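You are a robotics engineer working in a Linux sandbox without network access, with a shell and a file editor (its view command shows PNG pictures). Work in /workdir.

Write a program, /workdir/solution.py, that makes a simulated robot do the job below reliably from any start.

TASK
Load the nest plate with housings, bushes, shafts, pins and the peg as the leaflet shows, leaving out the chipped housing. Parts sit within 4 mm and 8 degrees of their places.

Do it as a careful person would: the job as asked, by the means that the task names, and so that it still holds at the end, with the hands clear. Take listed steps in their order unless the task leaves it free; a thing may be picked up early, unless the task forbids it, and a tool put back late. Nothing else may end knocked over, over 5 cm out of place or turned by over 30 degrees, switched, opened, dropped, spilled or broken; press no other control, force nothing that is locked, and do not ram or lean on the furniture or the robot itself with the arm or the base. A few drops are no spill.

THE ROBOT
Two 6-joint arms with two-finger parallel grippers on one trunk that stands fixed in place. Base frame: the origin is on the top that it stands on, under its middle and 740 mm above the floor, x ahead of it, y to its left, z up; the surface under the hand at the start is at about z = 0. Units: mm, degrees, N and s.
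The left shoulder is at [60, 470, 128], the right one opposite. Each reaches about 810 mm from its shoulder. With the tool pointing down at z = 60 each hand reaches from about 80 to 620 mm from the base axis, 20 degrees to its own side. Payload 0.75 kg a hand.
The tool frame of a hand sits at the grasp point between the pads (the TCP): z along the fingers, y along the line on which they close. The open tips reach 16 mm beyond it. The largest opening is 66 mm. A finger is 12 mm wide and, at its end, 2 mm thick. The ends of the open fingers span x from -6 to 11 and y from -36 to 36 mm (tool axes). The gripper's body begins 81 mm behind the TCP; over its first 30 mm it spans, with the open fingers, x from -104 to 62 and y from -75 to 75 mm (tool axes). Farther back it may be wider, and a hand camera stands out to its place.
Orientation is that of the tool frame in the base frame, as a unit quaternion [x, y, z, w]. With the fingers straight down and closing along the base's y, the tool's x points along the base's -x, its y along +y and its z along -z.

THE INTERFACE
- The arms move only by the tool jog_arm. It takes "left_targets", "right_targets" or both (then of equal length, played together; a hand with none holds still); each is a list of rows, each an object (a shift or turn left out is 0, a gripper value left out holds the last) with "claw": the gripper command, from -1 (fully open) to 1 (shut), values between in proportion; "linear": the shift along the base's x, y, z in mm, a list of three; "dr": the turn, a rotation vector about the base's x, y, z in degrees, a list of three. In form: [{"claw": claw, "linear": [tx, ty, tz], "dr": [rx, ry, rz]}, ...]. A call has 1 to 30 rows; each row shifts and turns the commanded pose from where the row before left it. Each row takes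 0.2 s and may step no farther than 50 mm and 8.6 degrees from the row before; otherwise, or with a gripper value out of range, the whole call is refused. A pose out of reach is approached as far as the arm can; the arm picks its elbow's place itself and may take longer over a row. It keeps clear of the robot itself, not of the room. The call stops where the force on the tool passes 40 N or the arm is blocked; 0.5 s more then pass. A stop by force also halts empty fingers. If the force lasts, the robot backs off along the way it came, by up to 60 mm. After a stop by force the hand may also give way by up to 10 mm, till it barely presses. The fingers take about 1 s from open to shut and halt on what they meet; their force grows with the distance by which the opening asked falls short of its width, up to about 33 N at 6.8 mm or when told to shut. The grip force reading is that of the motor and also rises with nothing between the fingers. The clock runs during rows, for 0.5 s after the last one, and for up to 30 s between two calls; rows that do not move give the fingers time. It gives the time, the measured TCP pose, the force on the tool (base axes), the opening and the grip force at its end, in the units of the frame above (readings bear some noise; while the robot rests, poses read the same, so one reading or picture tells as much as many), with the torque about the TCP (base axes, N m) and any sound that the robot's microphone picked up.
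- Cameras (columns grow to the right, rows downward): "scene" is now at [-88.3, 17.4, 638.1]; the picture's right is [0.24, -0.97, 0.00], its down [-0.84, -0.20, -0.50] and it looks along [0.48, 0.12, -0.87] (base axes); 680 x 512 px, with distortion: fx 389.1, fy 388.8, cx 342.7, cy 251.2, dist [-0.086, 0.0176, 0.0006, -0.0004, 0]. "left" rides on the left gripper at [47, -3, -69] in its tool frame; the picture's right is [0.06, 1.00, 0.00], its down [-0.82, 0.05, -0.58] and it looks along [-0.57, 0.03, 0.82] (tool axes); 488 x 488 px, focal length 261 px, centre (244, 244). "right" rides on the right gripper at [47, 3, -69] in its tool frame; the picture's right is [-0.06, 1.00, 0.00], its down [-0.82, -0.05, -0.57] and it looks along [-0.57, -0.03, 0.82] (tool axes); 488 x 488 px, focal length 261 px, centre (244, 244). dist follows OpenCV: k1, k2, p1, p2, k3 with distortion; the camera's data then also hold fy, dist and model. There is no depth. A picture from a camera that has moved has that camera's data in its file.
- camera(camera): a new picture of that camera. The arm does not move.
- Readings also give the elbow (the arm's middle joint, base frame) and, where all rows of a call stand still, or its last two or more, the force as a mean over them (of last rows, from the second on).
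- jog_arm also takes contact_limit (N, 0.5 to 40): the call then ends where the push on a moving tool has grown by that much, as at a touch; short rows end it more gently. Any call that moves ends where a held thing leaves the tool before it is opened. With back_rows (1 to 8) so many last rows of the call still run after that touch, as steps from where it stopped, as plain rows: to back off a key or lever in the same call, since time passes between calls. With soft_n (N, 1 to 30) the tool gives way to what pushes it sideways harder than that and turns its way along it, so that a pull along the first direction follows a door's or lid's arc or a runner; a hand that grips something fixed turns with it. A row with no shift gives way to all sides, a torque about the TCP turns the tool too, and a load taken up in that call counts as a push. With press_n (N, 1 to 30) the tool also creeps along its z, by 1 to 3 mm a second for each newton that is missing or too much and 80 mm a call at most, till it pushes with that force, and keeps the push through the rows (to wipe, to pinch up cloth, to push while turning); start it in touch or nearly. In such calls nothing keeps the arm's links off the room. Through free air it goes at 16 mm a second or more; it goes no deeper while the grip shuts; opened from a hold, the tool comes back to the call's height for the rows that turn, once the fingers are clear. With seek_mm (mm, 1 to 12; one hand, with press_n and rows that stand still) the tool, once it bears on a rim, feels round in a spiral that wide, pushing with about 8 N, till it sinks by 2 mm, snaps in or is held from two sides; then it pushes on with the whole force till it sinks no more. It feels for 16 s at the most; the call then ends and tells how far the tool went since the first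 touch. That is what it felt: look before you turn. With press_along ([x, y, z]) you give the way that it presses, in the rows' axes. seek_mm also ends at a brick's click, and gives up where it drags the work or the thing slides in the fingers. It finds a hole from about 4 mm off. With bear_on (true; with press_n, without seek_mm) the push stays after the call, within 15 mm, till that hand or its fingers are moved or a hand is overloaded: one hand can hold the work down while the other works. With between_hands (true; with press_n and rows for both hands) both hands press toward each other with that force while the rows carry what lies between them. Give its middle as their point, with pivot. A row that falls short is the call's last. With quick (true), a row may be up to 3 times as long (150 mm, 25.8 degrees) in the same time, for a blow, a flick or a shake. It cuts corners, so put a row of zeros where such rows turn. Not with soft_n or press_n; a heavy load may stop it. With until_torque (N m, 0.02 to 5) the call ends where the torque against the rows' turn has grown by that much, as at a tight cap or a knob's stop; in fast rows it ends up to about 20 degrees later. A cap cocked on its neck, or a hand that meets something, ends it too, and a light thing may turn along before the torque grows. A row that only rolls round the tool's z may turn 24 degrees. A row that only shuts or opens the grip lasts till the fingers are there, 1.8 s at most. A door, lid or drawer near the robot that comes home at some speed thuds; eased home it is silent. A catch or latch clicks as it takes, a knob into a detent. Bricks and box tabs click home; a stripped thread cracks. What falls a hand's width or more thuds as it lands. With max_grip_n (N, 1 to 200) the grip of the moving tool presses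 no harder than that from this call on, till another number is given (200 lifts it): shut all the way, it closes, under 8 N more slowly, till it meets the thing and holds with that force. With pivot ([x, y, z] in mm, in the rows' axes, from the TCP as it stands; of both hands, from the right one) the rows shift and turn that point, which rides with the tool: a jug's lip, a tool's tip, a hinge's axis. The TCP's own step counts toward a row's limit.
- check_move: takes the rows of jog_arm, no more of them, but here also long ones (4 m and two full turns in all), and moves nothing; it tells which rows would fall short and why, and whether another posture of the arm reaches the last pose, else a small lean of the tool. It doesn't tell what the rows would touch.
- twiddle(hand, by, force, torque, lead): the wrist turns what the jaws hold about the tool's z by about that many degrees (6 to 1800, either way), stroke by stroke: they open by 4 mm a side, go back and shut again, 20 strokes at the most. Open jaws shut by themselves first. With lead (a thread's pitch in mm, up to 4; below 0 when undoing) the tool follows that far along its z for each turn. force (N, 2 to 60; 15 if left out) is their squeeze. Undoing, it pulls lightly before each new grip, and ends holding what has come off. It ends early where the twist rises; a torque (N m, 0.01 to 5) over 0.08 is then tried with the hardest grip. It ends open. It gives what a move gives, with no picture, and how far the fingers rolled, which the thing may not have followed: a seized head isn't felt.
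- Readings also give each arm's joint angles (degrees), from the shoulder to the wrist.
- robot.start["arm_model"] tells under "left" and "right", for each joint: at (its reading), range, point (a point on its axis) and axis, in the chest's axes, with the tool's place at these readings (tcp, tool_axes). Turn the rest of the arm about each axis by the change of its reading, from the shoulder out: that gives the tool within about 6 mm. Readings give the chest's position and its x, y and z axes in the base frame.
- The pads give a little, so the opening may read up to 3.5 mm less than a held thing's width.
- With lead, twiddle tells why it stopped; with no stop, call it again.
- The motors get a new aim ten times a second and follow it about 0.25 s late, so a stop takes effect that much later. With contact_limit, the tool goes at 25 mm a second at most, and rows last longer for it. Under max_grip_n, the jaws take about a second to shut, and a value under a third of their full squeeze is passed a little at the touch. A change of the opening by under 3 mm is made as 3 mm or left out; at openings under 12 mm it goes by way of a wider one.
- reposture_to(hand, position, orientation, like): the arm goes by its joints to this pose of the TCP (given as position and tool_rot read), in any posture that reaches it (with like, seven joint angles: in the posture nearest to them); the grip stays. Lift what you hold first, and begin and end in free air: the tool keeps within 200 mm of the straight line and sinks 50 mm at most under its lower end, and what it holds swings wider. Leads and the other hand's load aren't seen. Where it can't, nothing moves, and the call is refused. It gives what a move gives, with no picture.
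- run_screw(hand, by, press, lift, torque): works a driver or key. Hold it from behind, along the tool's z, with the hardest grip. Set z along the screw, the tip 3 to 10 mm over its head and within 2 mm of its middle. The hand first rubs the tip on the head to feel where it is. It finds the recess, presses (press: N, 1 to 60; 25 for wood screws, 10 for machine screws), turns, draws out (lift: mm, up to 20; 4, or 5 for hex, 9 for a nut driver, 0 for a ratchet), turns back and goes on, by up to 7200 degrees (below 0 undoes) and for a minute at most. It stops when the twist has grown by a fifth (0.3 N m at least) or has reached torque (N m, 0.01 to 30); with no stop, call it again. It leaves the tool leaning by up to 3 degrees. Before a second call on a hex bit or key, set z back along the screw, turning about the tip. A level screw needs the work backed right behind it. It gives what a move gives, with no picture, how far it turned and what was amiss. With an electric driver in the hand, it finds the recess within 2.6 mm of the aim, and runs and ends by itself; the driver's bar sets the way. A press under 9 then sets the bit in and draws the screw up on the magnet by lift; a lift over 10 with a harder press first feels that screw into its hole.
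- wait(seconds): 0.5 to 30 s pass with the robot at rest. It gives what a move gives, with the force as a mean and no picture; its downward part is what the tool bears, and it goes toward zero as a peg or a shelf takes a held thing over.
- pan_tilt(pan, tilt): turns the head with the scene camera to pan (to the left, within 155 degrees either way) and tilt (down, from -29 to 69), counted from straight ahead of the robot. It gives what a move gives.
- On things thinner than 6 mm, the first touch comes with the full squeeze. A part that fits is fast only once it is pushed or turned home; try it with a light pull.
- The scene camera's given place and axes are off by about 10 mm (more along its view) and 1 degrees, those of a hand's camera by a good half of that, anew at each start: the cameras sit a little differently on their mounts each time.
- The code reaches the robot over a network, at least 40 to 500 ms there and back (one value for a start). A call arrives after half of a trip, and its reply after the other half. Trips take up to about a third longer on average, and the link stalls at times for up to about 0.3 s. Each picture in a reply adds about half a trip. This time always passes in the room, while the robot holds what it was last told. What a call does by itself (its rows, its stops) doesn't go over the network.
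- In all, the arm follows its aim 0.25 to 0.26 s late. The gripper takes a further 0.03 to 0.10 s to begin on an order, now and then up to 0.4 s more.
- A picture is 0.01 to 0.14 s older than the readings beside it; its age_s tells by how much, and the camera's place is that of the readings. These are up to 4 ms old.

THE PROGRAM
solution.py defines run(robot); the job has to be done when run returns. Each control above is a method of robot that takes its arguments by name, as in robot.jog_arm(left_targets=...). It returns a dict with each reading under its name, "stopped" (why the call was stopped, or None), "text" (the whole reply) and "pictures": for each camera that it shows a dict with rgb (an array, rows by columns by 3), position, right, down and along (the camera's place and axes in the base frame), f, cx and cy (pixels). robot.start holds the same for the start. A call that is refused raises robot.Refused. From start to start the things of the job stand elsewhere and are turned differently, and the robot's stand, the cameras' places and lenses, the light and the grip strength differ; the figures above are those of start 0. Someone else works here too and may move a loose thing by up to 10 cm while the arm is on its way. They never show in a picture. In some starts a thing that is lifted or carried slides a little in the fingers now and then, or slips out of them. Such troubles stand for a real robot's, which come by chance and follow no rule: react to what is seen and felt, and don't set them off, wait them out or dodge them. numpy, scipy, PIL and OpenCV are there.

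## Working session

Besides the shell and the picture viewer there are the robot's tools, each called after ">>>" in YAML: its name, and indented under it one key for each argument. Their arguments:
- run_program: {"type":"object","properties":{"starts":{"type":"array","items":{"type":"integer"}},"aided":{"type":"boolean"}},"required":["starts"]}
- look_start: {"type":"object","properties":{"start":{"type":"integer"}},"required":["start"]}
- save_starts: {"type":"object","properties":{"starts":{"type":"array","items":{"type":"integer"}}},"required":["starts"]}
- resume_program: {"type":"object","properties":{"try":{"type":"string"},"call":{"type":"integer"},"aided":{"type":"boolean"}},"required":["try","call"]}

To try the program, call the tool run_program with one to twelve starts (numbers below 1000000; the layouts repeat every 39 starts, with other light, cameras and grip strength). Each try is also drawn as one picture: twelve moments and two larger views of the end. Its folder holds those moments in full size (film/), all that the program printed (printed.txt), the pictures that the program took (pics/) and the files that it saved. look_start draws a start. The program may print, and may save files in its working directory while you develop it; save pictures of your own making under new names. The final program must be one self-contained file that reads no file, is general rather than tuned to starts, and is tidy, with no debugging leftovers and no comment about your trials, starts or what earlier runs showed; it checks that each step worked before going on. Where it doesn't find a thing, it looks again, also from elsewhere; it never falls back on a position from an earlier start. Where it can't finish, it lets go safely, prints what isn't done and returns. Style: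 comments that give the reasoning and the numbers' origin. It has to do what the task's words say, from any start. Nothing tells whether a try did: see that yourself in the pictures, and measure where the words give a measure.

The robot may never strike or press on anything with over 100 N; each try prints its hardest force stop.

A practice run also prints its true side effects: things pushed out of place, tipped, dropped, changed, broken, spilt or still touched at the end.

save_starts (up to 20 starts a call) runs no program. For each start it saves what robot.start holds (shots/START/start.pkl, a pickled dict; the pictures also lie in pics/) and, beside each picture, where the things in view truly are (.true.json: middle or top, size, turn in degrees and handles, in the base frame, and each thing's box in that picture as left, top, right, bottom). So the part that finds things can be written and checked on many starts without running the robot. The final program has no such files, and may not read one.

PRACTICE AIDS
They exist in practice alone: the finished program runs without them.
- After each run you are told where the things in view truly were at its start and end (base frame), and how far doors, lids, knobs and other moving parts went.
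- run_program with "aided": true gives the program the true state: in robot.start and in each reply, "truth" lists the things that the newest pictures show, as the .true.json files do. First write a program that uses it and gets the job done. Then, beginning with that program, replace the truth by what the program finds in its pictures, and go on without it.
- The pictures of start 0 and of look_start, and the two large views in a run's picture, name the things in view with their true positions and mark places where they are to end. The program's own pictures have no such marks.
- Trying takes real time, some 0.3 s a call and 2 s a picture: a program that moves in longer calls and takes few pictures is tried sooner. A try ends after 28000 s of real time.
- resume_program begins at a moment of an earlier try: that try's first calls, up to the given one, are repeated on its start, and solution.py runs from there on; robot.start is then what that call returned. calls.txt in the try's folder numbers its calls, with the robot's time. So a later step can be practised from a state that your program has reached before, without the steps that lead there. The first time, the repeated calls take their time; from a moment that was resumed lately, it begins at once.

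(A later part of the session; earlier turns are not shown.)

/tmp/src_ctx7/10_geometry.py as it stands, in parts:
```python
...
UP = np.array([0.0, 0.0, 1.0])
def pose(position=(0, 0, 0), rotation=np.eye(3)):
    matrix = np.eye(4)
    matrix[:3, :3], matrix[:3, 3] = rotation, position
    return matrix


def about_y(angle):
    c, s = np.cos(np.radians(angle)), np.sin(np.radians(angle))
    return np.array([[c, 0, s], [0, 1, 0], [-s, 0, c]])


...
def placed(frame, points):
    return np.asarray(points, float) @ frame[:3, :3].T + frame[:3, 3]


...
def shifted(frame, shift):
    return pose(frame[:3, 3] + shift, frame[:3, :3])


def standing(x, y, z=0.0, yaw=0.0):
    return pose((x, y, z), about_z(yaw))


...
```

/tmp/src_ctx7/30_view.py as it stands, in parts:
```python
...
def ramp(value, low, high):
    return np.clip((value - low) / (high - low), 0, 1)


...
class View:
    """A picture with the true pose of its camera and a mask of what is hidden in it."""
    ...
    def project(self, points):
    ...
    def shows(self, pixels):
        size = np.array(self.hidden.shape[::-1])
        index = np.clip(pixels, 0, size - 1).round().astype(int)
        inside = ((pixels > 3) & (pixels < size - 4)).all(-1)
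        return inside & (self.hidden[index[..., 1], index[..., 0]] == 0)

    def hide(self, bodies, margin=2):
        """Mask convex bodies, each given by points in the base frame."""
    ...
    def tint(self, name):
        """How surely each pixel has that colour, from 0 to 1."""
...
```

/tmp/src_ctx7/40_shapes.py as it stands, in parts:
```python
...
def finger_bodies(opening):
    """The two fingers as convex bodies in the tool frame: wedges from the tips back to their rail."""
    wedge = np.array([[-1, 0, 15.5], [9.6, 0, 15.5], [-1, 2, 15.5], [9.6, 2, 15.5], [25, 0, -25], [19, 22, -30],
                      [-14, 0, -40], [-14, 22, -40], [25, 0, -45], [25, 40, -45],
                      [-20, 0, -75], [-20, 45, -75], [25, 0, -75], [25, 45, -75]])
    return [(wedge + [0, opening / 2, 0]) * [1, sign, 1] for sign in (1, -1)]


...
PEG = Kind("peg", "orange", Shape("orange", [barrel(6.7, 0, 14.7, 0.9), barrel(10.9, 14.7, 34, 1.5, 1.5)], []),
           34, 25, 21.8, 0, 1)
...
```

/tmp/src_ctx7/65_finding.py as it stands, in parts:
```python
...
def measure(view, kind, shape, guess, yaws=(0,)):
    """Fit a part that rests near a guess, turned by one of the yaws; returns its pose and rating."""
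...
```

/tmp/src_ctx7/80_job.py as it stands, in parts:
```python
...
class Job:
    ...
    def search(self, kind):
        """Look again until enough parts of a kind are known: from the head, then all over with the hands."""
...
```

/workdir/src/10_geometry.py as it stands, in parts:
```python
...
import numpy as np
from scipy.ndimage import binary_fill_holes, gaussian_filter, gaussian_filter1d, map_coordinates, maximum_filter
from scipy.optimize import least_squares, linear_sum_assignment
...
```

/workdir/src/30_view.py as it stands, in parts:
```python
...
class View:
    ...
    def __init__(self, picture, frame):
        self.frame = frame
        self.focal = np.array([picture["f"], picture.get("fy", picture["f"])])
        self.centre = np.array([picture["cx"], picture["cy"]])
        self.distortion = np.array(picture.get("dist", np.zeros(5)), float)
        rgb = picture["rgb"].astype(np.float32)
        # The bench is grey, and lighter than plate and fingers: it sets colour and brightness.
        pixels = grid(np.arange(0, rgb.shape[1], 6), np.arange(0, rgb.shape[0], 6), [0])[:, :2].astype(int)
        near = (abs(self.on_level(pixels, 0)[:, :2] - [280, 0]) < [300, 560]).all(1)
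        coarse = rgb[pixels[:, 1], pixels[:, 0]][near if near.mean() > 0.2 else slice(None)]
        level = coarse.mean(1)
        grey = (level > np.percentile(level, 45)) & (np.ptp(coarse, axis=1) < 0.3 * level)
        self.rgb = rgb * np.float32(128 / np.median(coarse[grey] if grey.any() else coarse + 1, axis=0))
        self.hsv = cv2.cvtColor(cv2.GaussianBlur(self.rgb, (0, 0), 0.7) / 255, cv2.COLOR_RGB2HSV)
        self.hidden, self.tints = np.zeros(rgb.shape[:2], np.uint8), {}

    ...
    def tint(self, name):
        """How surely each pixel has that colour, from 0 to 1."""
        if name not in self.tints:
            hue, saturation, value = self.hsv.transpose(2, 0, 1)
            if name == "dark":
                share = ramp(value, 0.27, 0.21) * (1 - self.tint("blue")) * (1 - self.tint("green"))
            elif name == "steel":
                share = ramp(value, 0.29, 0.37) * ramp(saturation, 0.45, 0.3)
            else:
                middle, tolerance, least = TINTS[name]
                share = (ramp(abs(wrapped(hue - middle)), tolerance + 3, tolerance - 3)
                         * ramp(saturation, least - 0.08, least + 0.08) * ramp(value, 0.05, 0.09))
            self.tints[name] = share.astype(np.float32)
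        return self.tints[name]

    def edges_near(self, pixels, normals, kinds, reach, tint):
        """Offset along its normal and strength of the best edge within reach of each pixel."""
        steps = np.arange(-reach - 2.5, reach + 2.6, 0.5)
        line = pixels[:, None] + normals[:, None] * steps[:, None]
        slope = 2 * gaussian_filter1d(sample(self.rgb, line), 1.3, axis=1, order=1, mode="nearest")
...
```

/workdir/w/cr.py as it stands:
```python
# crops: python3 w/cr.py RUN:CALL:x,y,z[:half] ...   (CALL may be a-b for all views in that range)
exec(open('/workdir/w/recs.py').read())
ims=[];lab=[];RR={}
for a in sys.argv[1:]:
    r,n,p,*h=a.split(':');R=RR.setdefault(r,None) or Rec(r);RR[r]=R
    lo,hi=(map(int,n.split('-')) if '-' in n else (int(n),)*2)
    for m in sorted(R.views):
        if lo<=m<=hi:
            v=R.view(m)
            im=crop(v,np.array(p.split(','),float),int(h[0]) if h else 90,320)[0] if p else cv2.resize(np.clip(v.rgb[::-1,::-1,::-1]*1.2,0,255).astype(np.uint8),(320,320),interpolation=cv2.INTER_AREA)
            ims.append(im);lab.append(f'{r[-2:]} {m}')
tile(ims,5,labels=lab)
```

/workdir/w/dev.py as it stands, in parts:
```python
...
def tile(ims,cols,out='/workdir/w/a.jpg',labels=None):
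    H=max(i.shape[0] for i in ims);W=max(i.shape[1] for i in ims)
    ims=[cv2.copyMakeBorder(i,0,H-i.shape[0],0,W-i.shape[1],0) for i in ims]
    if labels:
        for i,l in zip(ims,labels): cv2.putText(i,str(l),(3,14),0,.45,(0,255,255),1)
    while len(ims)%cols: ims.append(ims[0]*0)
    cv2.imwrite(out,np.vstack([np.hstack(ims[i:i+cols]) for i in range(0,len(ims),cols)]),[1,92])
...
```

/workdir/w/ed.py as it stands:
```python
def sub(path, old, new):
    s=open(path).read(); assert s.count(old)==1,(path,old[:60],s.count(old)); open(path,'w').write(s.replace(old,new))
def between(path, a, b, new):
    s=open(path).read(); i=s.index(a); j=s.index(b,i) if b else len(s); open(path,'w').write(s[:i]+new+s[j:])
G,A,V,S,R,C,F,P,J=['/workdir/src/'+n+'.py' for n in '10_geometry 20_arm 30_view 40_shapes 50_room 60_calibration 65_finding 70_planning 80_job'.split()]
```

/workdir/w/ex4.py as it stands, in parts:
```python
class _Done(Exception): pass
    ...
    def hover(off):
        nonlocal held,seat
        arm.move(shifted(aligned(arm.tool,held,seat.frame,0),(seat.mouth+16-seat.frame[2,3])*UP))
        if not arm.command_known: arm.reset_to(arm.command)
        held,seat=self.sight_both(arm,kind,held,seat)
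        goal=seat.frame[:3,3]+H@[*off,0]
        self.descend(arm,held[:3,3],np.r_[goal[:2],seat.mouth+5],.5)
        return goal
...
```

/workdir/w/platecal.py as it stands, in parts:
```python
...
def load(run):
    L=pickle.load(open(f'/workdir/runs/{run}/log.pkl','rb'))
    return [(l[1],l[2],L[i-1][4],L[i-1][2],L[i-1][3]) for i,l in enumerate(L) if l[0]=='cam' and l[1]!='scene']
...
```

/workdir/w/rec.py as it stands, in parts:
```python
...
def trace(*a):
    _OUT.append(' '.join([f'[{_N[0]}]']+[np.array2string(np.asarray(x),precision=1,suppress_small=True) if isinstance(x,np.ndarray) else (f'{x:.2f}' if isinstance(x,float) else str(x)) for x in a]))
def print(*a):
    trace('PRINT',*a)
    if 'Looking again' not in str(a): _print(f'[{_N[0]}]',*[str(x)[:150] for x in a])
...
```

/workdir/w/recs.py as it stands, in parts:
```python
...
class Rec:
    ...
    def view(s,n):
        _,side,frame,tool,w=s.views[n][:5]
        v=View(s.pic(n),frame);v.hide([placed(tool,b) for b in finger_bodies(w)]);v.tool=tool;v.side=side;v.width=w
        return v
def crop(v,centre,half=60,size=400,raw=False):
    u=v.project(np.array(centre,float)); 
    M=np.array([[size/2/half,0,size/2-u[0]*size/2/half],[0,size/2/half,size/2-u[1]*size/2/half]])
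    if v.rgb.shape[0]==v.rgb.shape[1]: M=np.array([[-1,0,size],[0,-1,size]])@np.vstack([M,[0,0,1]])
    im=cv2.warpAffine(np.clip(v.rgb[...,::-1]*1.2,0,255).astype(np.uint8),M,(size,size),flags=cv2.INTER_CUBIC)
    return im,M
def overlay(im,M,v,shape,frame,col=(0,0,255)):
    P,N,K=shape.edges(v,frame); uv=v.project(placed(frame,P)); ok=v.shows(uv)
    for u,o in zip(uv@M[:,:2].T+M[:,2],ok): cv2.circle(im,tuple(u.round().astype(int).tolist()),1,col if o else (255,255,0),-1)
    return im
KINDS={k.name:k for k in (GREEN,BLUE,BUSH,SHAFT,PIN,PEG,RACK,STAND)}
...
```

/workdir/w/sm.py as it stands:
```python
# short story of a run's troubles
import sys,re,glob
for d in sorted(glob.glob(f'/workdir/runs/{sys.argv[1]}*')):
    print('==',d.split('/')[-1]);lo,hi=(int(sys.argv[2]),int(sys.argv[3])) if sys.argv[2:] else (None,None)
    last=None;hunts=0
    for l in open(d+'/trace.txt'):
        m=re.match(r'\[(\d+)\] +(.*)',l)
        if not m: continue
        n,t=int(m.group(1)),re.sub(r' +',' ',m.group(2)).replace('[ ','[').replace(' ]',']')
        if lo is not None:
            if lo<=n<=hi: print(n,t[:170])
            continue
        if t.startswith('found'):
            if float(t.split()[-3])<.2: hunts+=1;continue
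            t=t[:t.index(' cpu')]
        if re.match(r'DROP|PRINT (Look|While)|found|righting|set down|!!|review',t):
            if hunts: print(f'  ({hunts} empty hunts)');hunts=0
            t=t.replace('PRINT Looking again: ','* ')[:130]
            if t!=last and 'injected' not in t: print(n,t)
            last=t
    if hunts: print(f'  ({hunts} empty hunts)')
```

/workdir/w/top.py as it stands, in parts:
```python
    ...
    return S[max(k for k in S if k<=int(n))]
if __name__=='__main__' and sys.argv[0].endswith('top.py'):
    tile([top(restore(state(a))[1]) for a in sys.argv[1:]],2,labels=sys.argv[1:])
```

View /workdir/w/a.jpg

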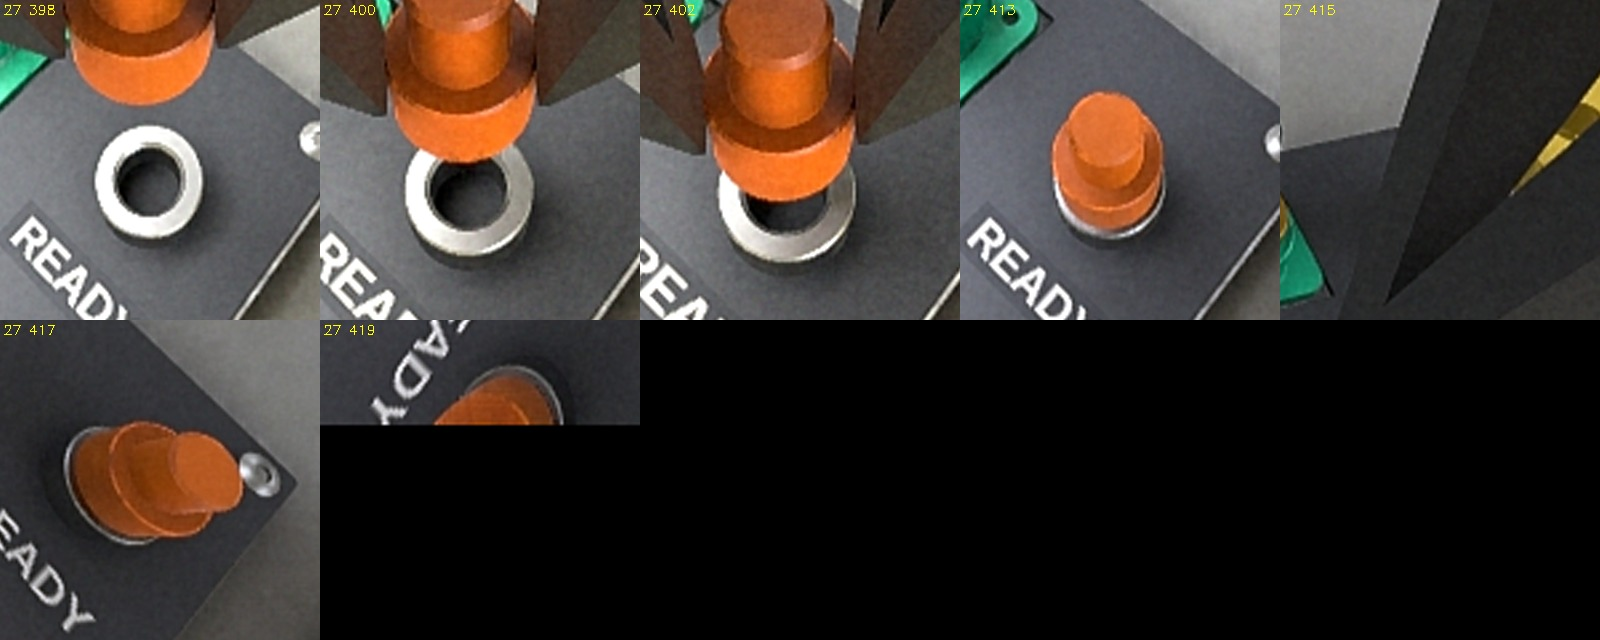

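```bash
cd /workdir && cat > w/pg.py <<'E'
exec(open('/workdir/w/recs.py').read())
import re
ims=[];lab=[]
for d in sorted(glob.glob('/workdir/runs/01[678]*')):
    L=[l for l in open(d+'/trace.txt') if re.match(r'\[\d+\] peg (left|right)',l)]
    if not L: continue
    n=int(L[0][1:L[0].index(']')]);p=np.array(re.search(r'(left|right) \[(.*?)\]',L[0]).group(2).split(),float)
    R=Rec(d.split('/')[-1]);m=min(k for k in R.views if k>n)
    ims.append(crop(R.view(m),np.r_[p,15],50,200)[0]);lab.append(d[-2:]+' '+str(m))
tile(ims,7,labels=lab)
E
python3 w/pg.py
```

```text
(no output)
```

View /workdir/w/a.jpg

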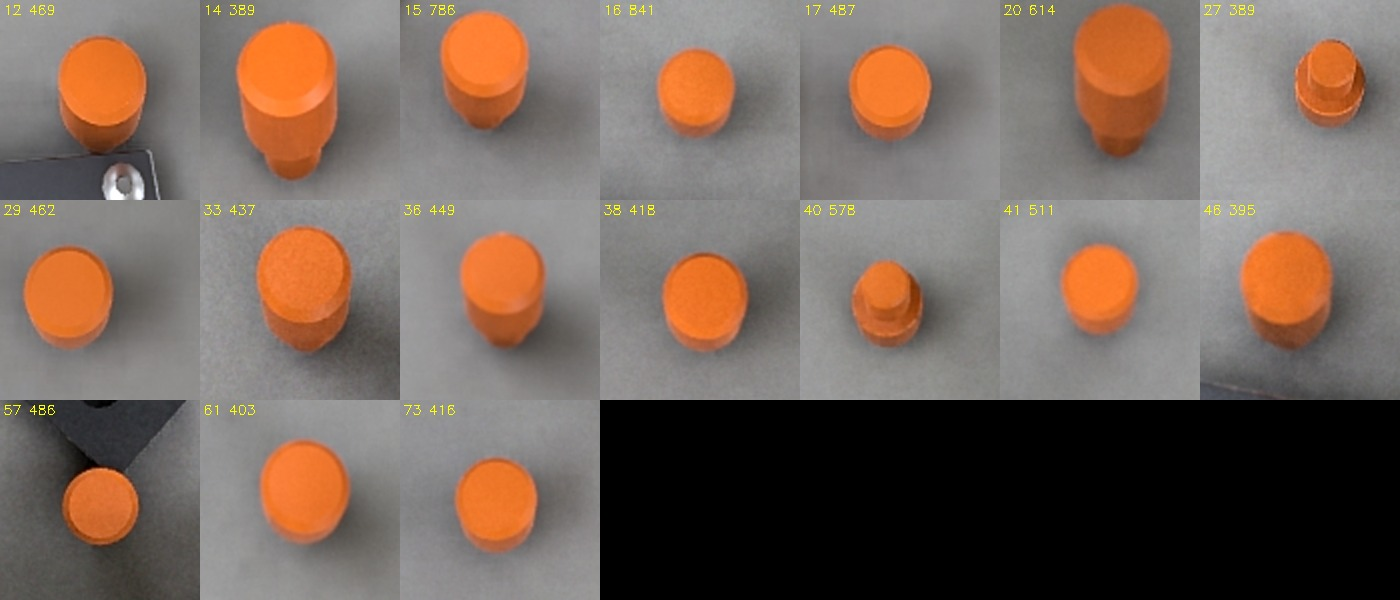

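```bash
cd /workdir && cat > w/pg2.py <<'E'
exec(open('/workdir/w/recs.py').read())
for r in ('018_start27','018_start40','018_start29'):
    R=Rec(r);last=None
    for n,(name,k,d) in enumerate([('start',{},R.start)]+R.log):
        T=d.get('truth') or []
        if isinstance(T,dict): T=sum(T.values(),[]) if all(isinstance(v,list) for v in T.values()) else T
        for t in T:
            if 'peg' in t.get('name',''):
                s={k:v for k,v in t.items() if k not in('box',)}
                key=np.round(np.array(t['middle'])/3).tolist()
                if key!=last and n<420: print(r,n,s)
                last=key
E
python3 w/pg2.py | cut -c1-260 | head -30; python3 w/cr.py 018_start51:171-181:68,-222,11:50 018_start29:189-199:75,-185,11:50
```

```text
Traceback (most recent call last):
  File "/workdir/w/pg2.py", line 10, in <module>
    key=np.round(np.array(t['middle'])/3).tolist()
                          ~^^^^^^^^^^
KeyError: 'middle'
```

View /workdir/w/a.jpg

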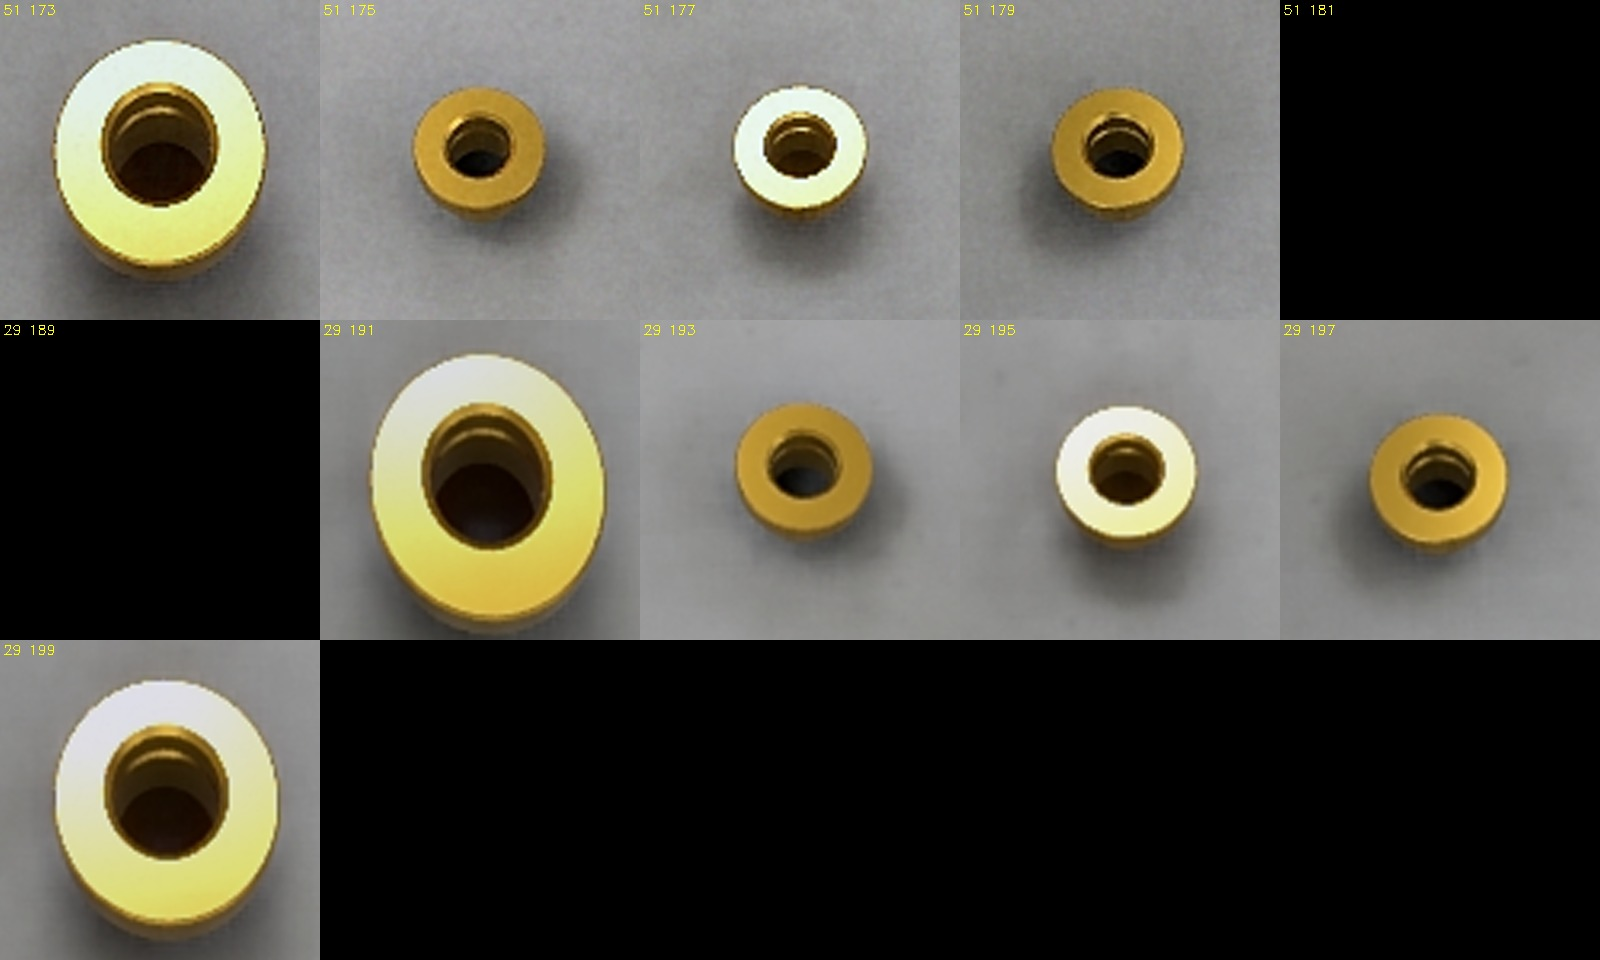

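```bash
cd /workdir && cat > w/pg2.py <<'E'
exec(open('/workdir/w/recs.py').read())
for r in ('018_start27','018_start40','018_start29'):
    R=Rec(r);last=None
    for n,(name,k,d) in enumerate([('start',{},R.start)]+R.log):
        T=d.get('truth') or []
        for t in T:
            if 'peg' in str(t.get('name','')) and 'stand' not in t['name']:
                s={k:v for k,v in t.items() if k not in('box',)}
                if str(s)!=last and n<400: print(r,n,s)
                last=str(s)
E
python3 w/pg2.py | cut -c1-260 | head -20; python3 - <<'E'
import json,glob
for f in sorted(glob.glob('/workdir/shots/27/pics/*scene*.true.json')):
    print(json.dumps([t for t in (lambda j: j if isinstance(j,list) else j.get('things',j))(json.load(open(f))) if 'peg' in str(t)])[:700])
E
```

```text
018_start27 0 {'name': 'ready peg', 'centre': [481.0, -201.0, 17.0], 'size': [22.0, 22.0, 34.0], 'yaw': 31.0, 'tilt': 180, 'foot_top_z': [0.0, 34.0]}
018_start27 394 {'name': 'ready peg', 'centre': [482.0, -201.0, 17.0], 'size': [22.0, 22.0, 34.0], 'yaw': 31.0, 'tilt': 180, 'foot_top_z': [0.0, 34.0]}
018_start27 395 {'name': 'ready peg', 'centre': [481.0, -202.0, 39.0], 'size': [22.0, 22.0, 34.0], 'yaw': 31.0, 'tilt': 180, 'foot_top_z': [22.0, 56.0]}
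018_start27 396 {'name': 'ready peg', 'centre': [481.0, -202.0, 109.0], 'size': [22.0, 22.0, 34.0], 'yaw': 31.0, 'tilt': 180, 'foot_top_z': [92.0, 126.0]}
018_start27 397 {'name': 'ready peg', 'centre': [372.0, -179.0, 111.0], 'size': [22.0, 22.0, 34.0], 'yaw': 52.0, 'tilt': 180, 'foot_top_z': [94.0, 128.0]}
018_start27 398 {'name': 'ready peg', 'centre': [371.0, -179.0, 111.0], 'size': [22.0, 22.0, 34.0], 'yaw': 52.0, 'tilt': 180, 'foot_top_z': [93.0, 128.0]}
018_start27 399 {'name': 'ready peg', 'centre': [371.0, -179.0, 79.0], 'size': [22.0, 22.0, 34.0], 'yaw': 52.0, 'tilt': 180, 'foot_top_z': [62.0, 96.0]}
018_start40 0 {'name': 'ready peg', 'centre': [452.0, -272.0, 17.0], 'size': [22.0, 22.0, 34.0], 'yaw': 162.0, 'tilt': 180, 'foot_top_z': [0.0, 34.0]}
018_start29 0 {'name': 'ready peg', 'centre': [558.0, -276.0, 17.0], 'size': [22.0, 22.0, 34.0], 'yaw': -109.0, 'tilt': 0, 'foot_top_z': [0.0, 34.0]}
[{"name": "ready peg", "centre": [481.0, -201.0, 17.0], "size": [22.0, 22.0, 34.0], "yaw": 31.0, "tilt": 180, "foot_top_z": [0.0, 34.0], "box": [413, 176, 424, 192]}]
```

```bash
cd /workdir && for a in "33 464 494" "36 477 489" "46 424 449" "73 448 488"; do set -- $a; python3 w/sm.py 018_start$1 $2 $3 | grep -E "bush|==|green housing (A1|B2)"; done
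```

```text
== 018_start33
464 seen green housing B2 [0.6 0.2 0.1 -0.1 -0. -0.2] 0.96 [0.4 0.6 0.5]
464 seen green housing A1 [1.1 -1.3 -0.6 -0.2 -0. 0.2] 0.91 [0.4 0.5 0.4]
464 seen bush B2 [-1.9 -1.1 -1. 0. -0.2 0.] 0.73 [0.4 0.7 0.6]
464 seen bush A1 [-0.8 0.3 -0.8 -0.1 0. -0.] 0.36 [0.6 0.6 0.4]
464 seen bush A3 [2.2 -0. -0.5 -0.1 0.3 -0.] 0.74 [0.6 0.5 0.4]
470 seen bush A1 [-1.4 -2. 0.8 0.1 -0. -0.] 0.54 [0.6 0.6 0.5]
476 hunt bush [366.4 267.9 0.] 3
476 seen bush A1 [-1.9 -2.7 -0. 0. -0.1 -0.] 0.64 [0.5 0.5 0.6]
482 seen green housing B2 [0.6 0.1 0.2 -0.1 0. 0.3] 0.98 [0.4 0.5 0.5]
482 seen green housing A1 [1.1 -1.5 -0.9 -0.2 -0.1 0.1] 0.89 [0.4 0.5 0.3]
482 seen bush B2 [-1.9 -1.2 -1.1 0. -0.2 0.] 0.77 [0.4 0.7 0.6]
482 seen bush A3 [2.4 0. -0.4 -0.1 0.3 0.] 0.71 [0.4 0.5 0.4]
482 seen bush A1 [-0.3 2.3 -0.5 -0.2 -0. 0.] 0.47 [0.7 0.6 0.3]
488 seen bush A1 [-2. -3.1 0.1 0.1 -0.2 -0.] 0.68 [0.5 0.5 0.5]
494 hunt bush [366.3 266.7 0.] 3
494 seen bush A1 [-0.6 -0.5 1. 0.2 0. -0.] 0.45 [0.6 0.6 0.6]
494 righting bush 0.00 left [372.7 -33.6 52.7 1.1 -6.6] [274.4 -17.8 25.6 2.8 -30.]
== 018_start36
477 seen green housing A1 [-0.1 -0.6 0.5 0.1 0. -0.5] 0.95 [0.4 0.5 0.4]
477 seen green housing B2 [0.8 -0.7 -0. -0. -0. 0.5] 0.99 [0.3 0.6 0.5]
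477 seen bush A1 [0.5 -1.2 0.2 -0.1 -0.1 -0.] 0.80 [0.5 0.6 0.5]
477 seen bush A3 [0.8 -0.6 -0.6 -0.1 0.1 0.] 0.76 [0.6 0.5 0.3]
477 seen bush B2 [3.4 -1. -0.8 0.1 0.4 0.] 0.76 [0.3 0.7 0.6]
483 seen bush B2 [3.5 -1.3 -1.2 0.1 0.3 0.] 0.74 [0.6 0.6 0.6]
489 hunt bush [288.8 125.3 0.] 3
489 seen bush B2 [3.5 -1.3 -0.8 0.1 0.2 -0.] 0.73 [0.6 0.6 0.6]
489 righting bush 0.00 left [414.9 -56.5 53.2 -3.2 6.] [374.9 -74. 28.1 -1. -20.]
== 018_start46
424 seen green housing B2 [-0.1 -1.6 0.3 -0.1 0. -0.1] 0.90 [0.5 0.4 0.5]
424 seen bush A3 [0.3 -1. -0.7 -0.1 -0.2 0.] 0.75 [0.5 0.6 0.8]
424 seen bush B2 [1. -1.6 -0.2 0. 0. 0.] 0.80 [0.6 0.5 0.5]
431 seen green housing A1 [0.3 -1. -0.2 0. -0. -0.5] 0.93 [0.5 0.5 0.5]
437 seen bush A1 [0.4 0.6 -0.3 -0. 0.1 -0.] 0.35 [0.5 0.6 0.6]
449 hunt bush [310.5 118.7 0.] 3
449 seen bush A1 [-0.5 0.1 0.2 0. -0. 0.] 0.40 [0.6 0.6 0.6]
449 righting bush 0.00 left [438. -54.3 53.7 -15.1 0.3] [276.4 -49.9 29.8 -10.1 -20.]
== 018_start73
448 seen green housing B2 [-0.5 0.3 0.8 -0. 0.1 0.3] 0.95 [0.6 0.4 0.4]
448 seen bush B2 [-0.3 -0.2 0.5 -0. -0.1 -0.] 0.85 [0.7 0.4 0.5]
448 seen bush A3 [-0.5 0.3 -0.7 -0.1 0.2 0.] 0.81 [0.5 0.5 0.8]
455 seen green housing A1 [0.7 -0. -0.5 0. 0. 0.5] 0.99 [0.5 0.5 0.6]
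461 seen bush A1 [3.4 -0.8 -1.1 -0.1 0.3 -0.] 0.75 [0.6 0.6 0.5]
475 hunt bush [372.9 64.5 0.] 3
475 seen bush A1 [3.4 -0.9 -1.4 -0. 0.3 -0.] 0.74 [0.6 0.6 0.5]
481 hunt bush [373.2 64.6 0.] 3
481 seen bush A1 [3.3 -0.7 -1.2 0. 0.3 0.] 0.67 [0.6 0.6 0.5]
488 seen green housing B2 [-0.5 0.6 0.8 -0. 0. 0.3] 0.98 [0.6 0.4 0.4]
488 seen bush B2 [-0.2 0.1 0.3 0.1 -0.1 0.] 0.83 [0.7 0.4 0.5]
488 seen bush A3 [-0.5 0.2 -0.6 -0. -0. 0.] 0.81 [0.5 0.5 0.8]
```

```bash
cd /workdir && python3 - <<'E'
import json,glob,collections
for s in range(39):
    seen={}
    for f in sorted(glob.glob(f'/workdir/shots/{s}/pics/*.true.json')):
        j=json.load(open(f)); j=j if isinstance(j,list) else j.get('things',j)
        for t in j: seen[(t['name'],tuple(t.get('centre',t.get('top',[0]))))]=t
    odd=[(t['name'],t.get('centre'),t.get('tilt')) for t in seen.values() if t.get('tilt',0) not in (0,) and 'leaflet' not in t['name']]
    cnt=collections.Counter(t['name'] for t in seen.values())
    print(s,odd,'' if cnt['ready peg'] else 'NO PEG SEEN')
print(cnt)
E
```

```text
0 [] 
1 [('ready peg', [452.0, -272.0, 17.0], 180)] 
2 [] 
3 [] 
4 [] 
5 [] 
6 [] 
7 [] 
8 [] 
9 [] 
10 [] 
11 [] 
12 [] 
13 [] 
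14 [] 
15 [] 
16 [] 
17 [] 
18 [] 
19 [] 
20 [] 
21 [] 
22 [] 
23 [] 
24 [] 
25 [] 
26 [] 
27 [('ready peg', [481.0, -201.0, 17.0], 180)] 
28 [] 
29 [] 
30 [] 
31 [] 
32 [] 
33 [] 
34 [] 
35 [] 
36 [] 
37 [] 
38 [] 
Counter({'printed housing': 6, 'flanged bush': 3, 'steel shaft': 3, 'thick pin': 3, 'ready peg': 1})
```

```bash
cd /workdir
cat > w/t20.py <<'E'
exec(open('/workdir/w/recs.py').read())
import re,os
# collect hover + close views of every regular pick
out=[]
for d in sorted(glob.glob('/workdir/runs/01[678]*')):
    R=None
    for l in open(d+'/trace.txt'):
        m=re.match(r'\[(\d+)\] (bush|peg|green housing|blue housing|pin|shaft) (left|right) \[(.*?)\] ->',l)
        if not m: continue
        R=R or Rec(d.split('/')[-1]);n=int(m.group(1));p=np.array(m.group(4).split(),float)
        ks=sorted(k for k in R.views if n<k<n+8)[:2]
        T=[t for e in R.log[n:n+8] for t in (e[2].get('truth') or []) if 'centre' in t and np.linalg.norm(np.array(t['centre'][:2])-p)<25 and 'stand' not in t['name']]
        if not T or abs(T[0]['foot_top_z'][0])>1: continue
        for k in ks:
            out.append(dict(run=d.split('/')[-1],n=k,kind=m.group(2),p=p,truth=T[0],pic=R.log[k-1][2]['pictures'],view=R.views[k][:5]))
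pickle.dump(out,open('/workdir/w/hover.pkl','wb'));print(len(out))
E
OMP_NUM_THREADS=1 python3 w/t20.py; cat > w/t21.py <<'E'
exec(open('/workdir/w/recs.py').read())
def mk(e):
    p=list(e['pic'].values())[0];_,side,frame,tool,w=e['view']
    v=View(dict(p,rgb=cv2.imdecode(p['rgb'],1)),frame);v.hide([placed(tool,b) for b in finger_bodies(w)]);return v
H=pickle.load(open('/workdir/w/hover.pkl','rb'))
if __name__=='__main__' and sys.argv[1:]:
  for name in sys.argv[1:]:
    kind=KINDS[name.replace('_',' ')];rows=[]
    for e in H:
        if e['kind']!=kind.name: continue
        v=mk(e);f0=standing(*e['truth']['centre'][:2],0,e['truth']['yaw'])
        if not v.shows(v.project(f0[:3,3])): continue
        f,r=measure(v,kind,kind.shape,f0,range(0,180,30) if kind.period else (0,))
        g,q=measure(v,kind,kind.shape,f@pose(kind.height*UP,about_y(180)))
        rows.append((round(r,2),round(q,2),e['truth']['tilt'],e['run'][-2:],e['n']))
    rows.sort();print(name,len(rows),'lowest',rows[:14]);print(' pct',np.percentile([r[0] for r in rows],[5,25,50]))
    rows.sort(key=lambda r:r[0]-r[1]);print(' flipped best',rows[:8])
E
OMP_NUM_THREADS=1 python3 w/t21.py bush peg blue_housing green_housing pin | sed 's/np.float64//g'
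```

```text
825
bush 213 lowest [((0.0), (0.0), 0, '41', 287), ((0.0), (0.03), 0, '12', 302), ((0.01), (0.01), 0, '51', 173), ((0.01), (0.03), 0, '51', 204), ((0.01), (0.03), 0, '51', 212), ((0.02), (0.03), 0, '51', 220), ((0.02), (0.03), 0, '51', 228), ((0.02), (0.03), 0, '51', 236), ((0.02), (0.03), 0, '51', 252), ((0.02), (0.04), 0, '51', 260), ((0.02), (0.04), 0, '51', 292), ((0.02), (0.05), 0, '51', 284), ((0.03), (0.02), 0, '51', 181), ((0.03), (0.04), 0, '51', 244)]
 pct [0.02 0.26 0.7 ]
 flipped best [((0.13), (0.73), 0, '16', 201), ((0.14), (0.56), 0, '21', 173), ((0.16), (0.56), 0, '16', 262), ((0.11), (0.5), 0, '21', 196), ((0.13), (0.52), 0, '24', 382), ((0.18), (0.51), 0, '16', 295), ((0.15), (0.48), 0, '16', 281), ((0.15), (0.46), 0, '16', 203)]
peg 38 lowest [((0.54), (0.95), 180, '40', 580), ((0.62), (0.97), 180, '27', 391), ((0.84), (1.0), 180, '40', 578), ((0.85), (0.42), 0, '12', 471), ((0.88), (1.0), 180, '27', 389), ((0.93), (0.33), 0, '14', 391), ((0.95), (0.27), 0, '20', 616), ((0.98), (0.76), 0, '12', 469), ((0.98), (0.85), 0, '41', 511), ((0.98), (0.9), 0, '16', 841), ((0.98), (1.0), 0, '57', 504), ((0.99), (0.73), 0, '61', 405), ((1.0), (0.32), 0, '20', 614), ((1.0), (0.33), 0, '15', 788)]
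 pct [0.81 0.98 1.  ]
 flipped best [((0.54), (0.95), 180, '40', 580), ((0.62), (0.97), 180, '27', 391), ((0.84), (1.0), 180, '40', 578), ((0.88), (1.0), 180, '27', 389), ((0.98), (1.0), 0, '57', 504), ((1.0), (1.0), 0, '29', 462), ((1.0), (1.0), 0, '57', 486), ((1.0), (1.0), 0, '57', 488)]
blue_housing 207 lowest [((0.0), (0.0), 0, '57', 105), ((0.0), (0.98), 180, '25', 155), ((0.0), (0.98), 180, '25', 254), ((0.0), (0.98), 180, '25', 263), ((0.0), (0.98), 180, '25', 290), ((0.0), (0.98), 180, '25', 299), ((0.0), (0.98), 180, '25', 308), ((0.0), (0.99), 180, '25', 146), ((0.0), (0.99), 180, '25', 164), ((0.0), (0.99), 180, '25', 173), ((0.0), (0.99), 180, '25', 182), ((0.0), (0.99), 180, '25', 191), ((0.0), (0.99), 180, '25', 200), ((0.0), (0.99), 180, '25', 209)]
 pct [0.   0.78 0.95]
 flipped best [((0.0), (0.99), 180, '25', 146), ((0.0), (0.99), 180, '25', 164), ((0.0), (0.99), 180, '25', 173), ((0.0), (0.99), 180, '25', 182), ((0.0), (0.99), 180, '25', 191), ((0.0), (0.99), 180, '25', 200), ((0.0), (0.99), 180, '25', 209), ((0.0), (0.99), 180, '25', 218)]
green_housing 205 lowest [((0.0), (0.0), 0, '14', 38), ((0.0), (0.0), 0, '15', 80), ((0.2), (0.27), 0, '29', 79), ((0.22), (0.08), 0, '29', 57), ((0.23), (0.24), 0, '17', 82), ((0.23), (0.4), 0, '29', 59), ((0.29), (0.28), 0, '46', 60), ((0.29), (0.29), 0, '29', 38), ((0.3), (0.64), 0, '17', 61), ((0.31), (0.18), 0, '15', 76), ((0.32), (0.34), 0, '24', 36), ((0.32), (0.69), 0, '36', 38), ((0.33), (0.32), 0, '17', 36), ((0.34), (0.35), 0, '29', 36)]
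 pct [0.32 0.85 0.93]
 flipped best [((0.35), (0.81), 0, '17', 59), ((0.43), (0.89), 0, '46', 707), ((0.41), (0.86), 0, '33', 62), ((0.38), (0.78), 0, '36', 36), ((0.32), (0.69), 0, '36', 38), ((0.4), (0.75), 0, '36', 83), ((0.3), (0.64), 0, '17', 61), ((0.23), (0.4), 0, '29', 59)]
pin 128 lowest [((-0.1), (0.78), 0, '26', 455), ((-0.08), (0.0), 0, '15', 613), ((-0.08), (0.7), 0, '26', 458), ((-0.07), (0.86), 0, '16', 691), ((-0.04), (0.88), 0, '26', 508), ((-0.03), (0.01), 0, '15', 611), ((-0.03), (0.85), 0, '40', 459), ((-0.02), (-0.03), 0, '15', 542), ((-0.01), (0.1), 0, '40', 457), ((0.01), (0.01), 0, '15', 544), ((0.01), (0.58), 0, '46', 342), ((0.03), (0.09), 0, '26', 506), ((0.05), (0.79), 0, '15', 596), ((0.09), (0.79), 0, '46', 321)]
 pct [-0.03  0.49  0.74]
 flipped best [((-0.07), (0.86), 0, '16', 691), ((-0.04), (0.88), 0, '26', 508), ((-0.1), (0.78), 0, '26', 455), ((-0.03), (0.85), 0, '40', 459), ((-0.08), (0.7), 0, '26', 458), ((0.05), (0.79), 0, '15', 596), ((0.1), (0.84), 0, '18', 507), ((0.14), (0.87), 0, '20', 474)]
```

```bash
cd /workdir && python3 - <<'E'
s=open('w/t21.py').read()
s=s.replace("f0=standing(*e['truth']['centre'][:2],0,e['truth']['yaw'])","f0=standing(*e['p'],0,e['truth']['yaw'])")
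s=s.replace("        g,q=measure(","        if r<.7: f,r=max([(f,r)]+[measure(v,kind,kind.shape,shifted(f0,[dx,dy,0]),range(0,180,30) if kind.period else (0,)) for dx,dy in ((6,0),(-6,0),(0,6),(0,-6))],key=lambda a:a[1])\n        g,q=measure(")
s=s.replace("        if not v.shows(","        if (e['run'][-2:],e['n']>215) in (('51',True),) or e['truth']['tilt'] not in (0,180) or (e['truth']['tilt']==180 and kind is not PEG): continue\n        if not v.shows(")
s=s.replace("rows.append((round(r,2),round(q,2),","rows.append((round(float(r),2),round(float(q),2),")
open('w/t21.py','w').write(s)
E
OMP_NUM_THREADS=1 python3 w/t21.py bush peg > /tmp/o1 & OMP_NUM_THREADS=1 python3 w/t21.py blue_housing green_housing pin > /tmp/o2; wait; cat /tmp/o1 /tmp/o2 | tr -d "'"
```

```text
bush 192 lowest [(0.0, 0.0, 0, 41, 287), (0.1, 0.3, 0, 40, 236), (0.14, 0.31, 0, 51, 173), (0.14, 0.31, 0, 51, 204), (0.15, 0.17, 0, 29, 207), (0.16, 0.3, 0, 51, 212), (0.17, 0.09, 0, 40, 233), (0.19, 0.15, 0, 29, 199), (0.28, 0.27, 0, 29, 215), (0.34, 0.27, 0, 29, 223), (0.4, 0.29, 0, 29, 231), (0.42, 0.25, 0, 29, 191), (0.46, 0.29, 0, 57, 221), (0.47, 0.19, 0, 12, 302)]
 pct [0.37 0.67 0.73]
 flipped best [(0.1, 0.3, 0, 40, 236), (0.14, 0.31, 0, 51, 173), (0.14, 0.31, 0, 51, 204), (0.16, 0.3, 0, 51, 212), (0.71, 0.78, 0, 27, 171), (0.49, 0.55, 0, 29, 233), (0.77, 0.81, 0, 18, 258), (0.73, 0.76, 0, 15, 367)]
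peg 38 lowest [(0.57, 0.96, 180, 40, 580), (0.63, 0.97, 180, 27, 391), (0.84, 1.0, 180, 40, 578), (0.85, 0.44, 0, 12, 471), (0.88, 1.0, 180, 27, 389), (0.93, 0.33, 0, 14, 391), (0.95, 0.3, 0, 20, 616), (0.97, 0.71, 0, 61, 405), (0.98, 0.76, 0, 12, 469), (0.98, 0.85, 0, 41, 511), (0.98, 0.9, 0, 16, 841), (0.98, 1.0, 0, 57, 504), (1.0, 0.31, 0, 46, 397), (1.0, 0.34, 0, 20, 614)]
 pct [0.81 0.98 1.  ]
 flipped best [(0.57, 0.96, 180, 40, 580), (0.63, 0.97, 180, 27, 391), (0.84, 1.0, 180, 40, 578), (0.88, 1.0, 180, 27, 389), (0.98, 1.0, 0, 57, 504), (1.0, 1.0, 0, 29, 462), (1.0, 1.0, 0, 57, 486), (1.0, 1.0, 0, 57, 488)]
blue_housing 186 lowest [(0.02, 0.03, 0, 57, 105), (0.49, 0.08, 0, 51, 127), (0.51, 0.29, 0, 51, 129), (0.76, 0.18, 0, 16, 178), (0.77, 0.34, 0, 40, 166), (0.85, 0.71, 0, 38, 105), (0.86, 0.34, 0, 33, 154), (0.86, 0.5, 0, 15, 227), (0.87, 0.44, 0, 15, 271), (0.87, 0.51, 0, 15, 216), (0.87, 0.52, 0, 15, 238), (0.87, 0.54, 0, 15, 304), (0.87, 0.77, 0, 20, 129), (0.87, 0.8, 0, 15, 269)]
 pct [0.87 0.94 0.96]
 flipped best [(0.02, 0.03, 0, 57, 105), (0.89, 0.88, 0, 38, 153), (0.9, 0.88, 0, 38, 153), (0.89, 0.84, 0, 15, 258), (0.87, 0.81, 0, 15, 291), (0.88, 0.82, 0, 15, 214), (0.92, 0.86, 0, 25, 112), (0.87, 0.8, 0, 15, 269)]
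green_housing 205 lowest [(0.0, 0.0, 0, 14, 38), (0.0, 0.0, 0, 15, 80), (0.29, 0.27, 0, 41, 39), (0.32, 0.33, 0, 41, 36), (0.65, 0.45, 0, 33, 62), (0.76, 0.42, 0, 17, 82), (0.76, 0.54, 0, 38, 86), (0.79, 0.68, 0, 41, 60), (0.79, 0.72, 0, 24, 36), (0.8, 0.65, 0, 18, 61), (0.8, 0.66, 0, 73, 36), (0.8, 0.7, 0, 16, 36), (0.81, 0.65, 0, 15, 76), (0.81, 0.65, 0, 23, 100)]
 pct [0.8  0.9  0.94]
 flipped best [(0.32, 0.33, 0, 41, 36), (0.0, 0.0, 0, 14, 38), (0.0, 0.0, 0, 15, 80), (0.82, 0.8, 0, 41, 79), (0.29, 0.27, 0, 41, 39), (0.86, 0.84, 0, 22, 61), (0.81, 0.77, 0, 26, 36), (0.88, 0.84, 0, 46, 84)]
pin 127 lowest [(0.45, 0.49, 0, 15, 613), (0.48, 0.46, 0, 40, 534), (0.5, 0.49, 0, 29, 440), (0.51, 0.43, 0, 36, 351), (0.52, 0.44, 0, 38, 370), (0.55, 0.32, 0, 15, 611), (0.58, 0.57, 0, 36, 353), (0.58, 0.6, 0, 38, 372), (0.59, 0.48, 0, 36, 422), (0.59, 0.62, 0, 29, 438), (0.6, 0.62, 0, 14, 341), (0.62, 0.69, 0, 33, 393), (0.63, 0.6, 0, 46, 342), (0.64, 0.58, 0, 36, 424)]
 pct [0.58 0.71 0.8 ]
 flipped best [(0.74, 0.82, 0, 40, 483), (0.62, 0.69, 0, 33, 393), (0.64, 0.71, 0, 33, 410), (0.75, 0.8, 0, 13, 376), (0.76, 0.81, 0, 33, 341), (0.83, 0.88, 0, 40, 431), (0.68, 0.73, 0, 20, 407), (0.86, 0.9, 0, 12, 386)]
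```

```bash
cd /workdir && cat > /tmp/e1.py <<'E'
exec(open('/workdir/w/ed.py').read())
sub(V,'''                         * ramp(saturation, least - 0.08, least + 0.08) * ramp(value, 0.05, 0.09))
''','''                         * ramp(saturation, least - 0.08, least + 0.08) * ramp(value, 0.05, 0.09))
            if name == "brass":
                # Polished brass may glare white. Unlike paper and floor, such a patch has brass along its border.
                patches, count = label(value > self.glare)
                borders = (maximum_filter(patches, 7) * (patches == 0)).ravel()
                brassy = np.bincount(borders, share.ravel(), count + 1) > 0.15 * np.bincount(borders, None, count + 1)
                share = np.maximum(share, brassy[patches] & (patches > 0))
''')
sub(V,'''        self.rgb = rgb * np.float32(128 / np.median(coarse[grey] if grey.any() else coarse + 1, axis=0))
''','''        gain = np.float32(128 / np.median(coarse[grey] if grey.any() else coarse + 1, axis=0))
        self.rgb, self.glare = rgb * gain, min(0.72, 0.95 * gain.min())
''')
sub(G,"from scipy.ndimage import binary_fill_holes, gaussian_filter, gaussian_filter1d, map_coordinates, maximum_filter","from scipy.ndimage import binary_fill_holes, gaussian_filter, gaussian_filter1d, label, map_coordinates, maximum_filter")
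E
python3 /tmp/e1.py; OMP_NUM_THREADS=1 python3 w/t21.py bush | tr -d "'"; cat > w/t22.py <<'E'
exec(open('/workdir/w/t21.py').read().split("if __name__")[0])
ims=[];lab=[]
for r,n in [(a.split(':')[0],int(a.split(':')[1])) for a in sys.argv[1:]]:
    e=[e for e in H if e['run'][-2:]==r and e['n']==n][0];v=mk(e);kind=KINDS[e['kind']]
    f,q=measure(v,kind,kind.shape,standing(*e['p'],0,e['truth']['yaw']))
    im,M=crop(v,np.r_[e['p'],11],80,260);ims.append(overlay(im,M,v,kind.shape,f));lab.append(f'{r} {n} {q:.2f}')
    ims.append(cv2.cvtColor(cv2.warpAffine((v.tint(kind.tint)*255).astype(np.uint8),M,(260,260)),cv2.COLOR_GRAY2BGR));lab.append('')
tile(ims,6,labels=lab)
E
python3 w/t22.py 40:236 51:173 29:207 40:233 57:221 12:302 51:127 41:36 29:191
```

```text
bush 192 lowest [(0.0, 0.0, 0, 41, 287), (0.1, 0.3, 0, 40, 236), (0.17, 0.08, 0, 40, 233), (0.54, 0.53, 0, 18, 233), (0.57, 0.29, 0, 20, 224), (0.58, 0.29, 0, 24, 310), (0.59, 0.31, 0, 38, 242), (0.59, 0.5, 0, 20, 201), (0.62, 0.37, 0, 27, 485), (0.62, 0.47, 0, 46, 561), (0.62, 0.48, 0, 57, 255), (0.62, 0.52, 0, 57, 221), (0.63, 0.3, 0, 13, 283), (0.63, 0.43, 0, 22, 225)]
 pct [0.62 0.7  0.75]
 flipped best [(0.1, 0.3, 0, 40, 236), (0.71, 0.78, 0, 27, 171), (0.77, 0.81, 0, 18, 258), (0.73, 0.76, 0, 15, 367), (0.0, 0.0, 0, 41, 287), (0.69, 0.68, 0, 20, 280), (0.54, 0.53, 0, 18, 233), (0.78, 0.77, 0, 57, 278)]
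```

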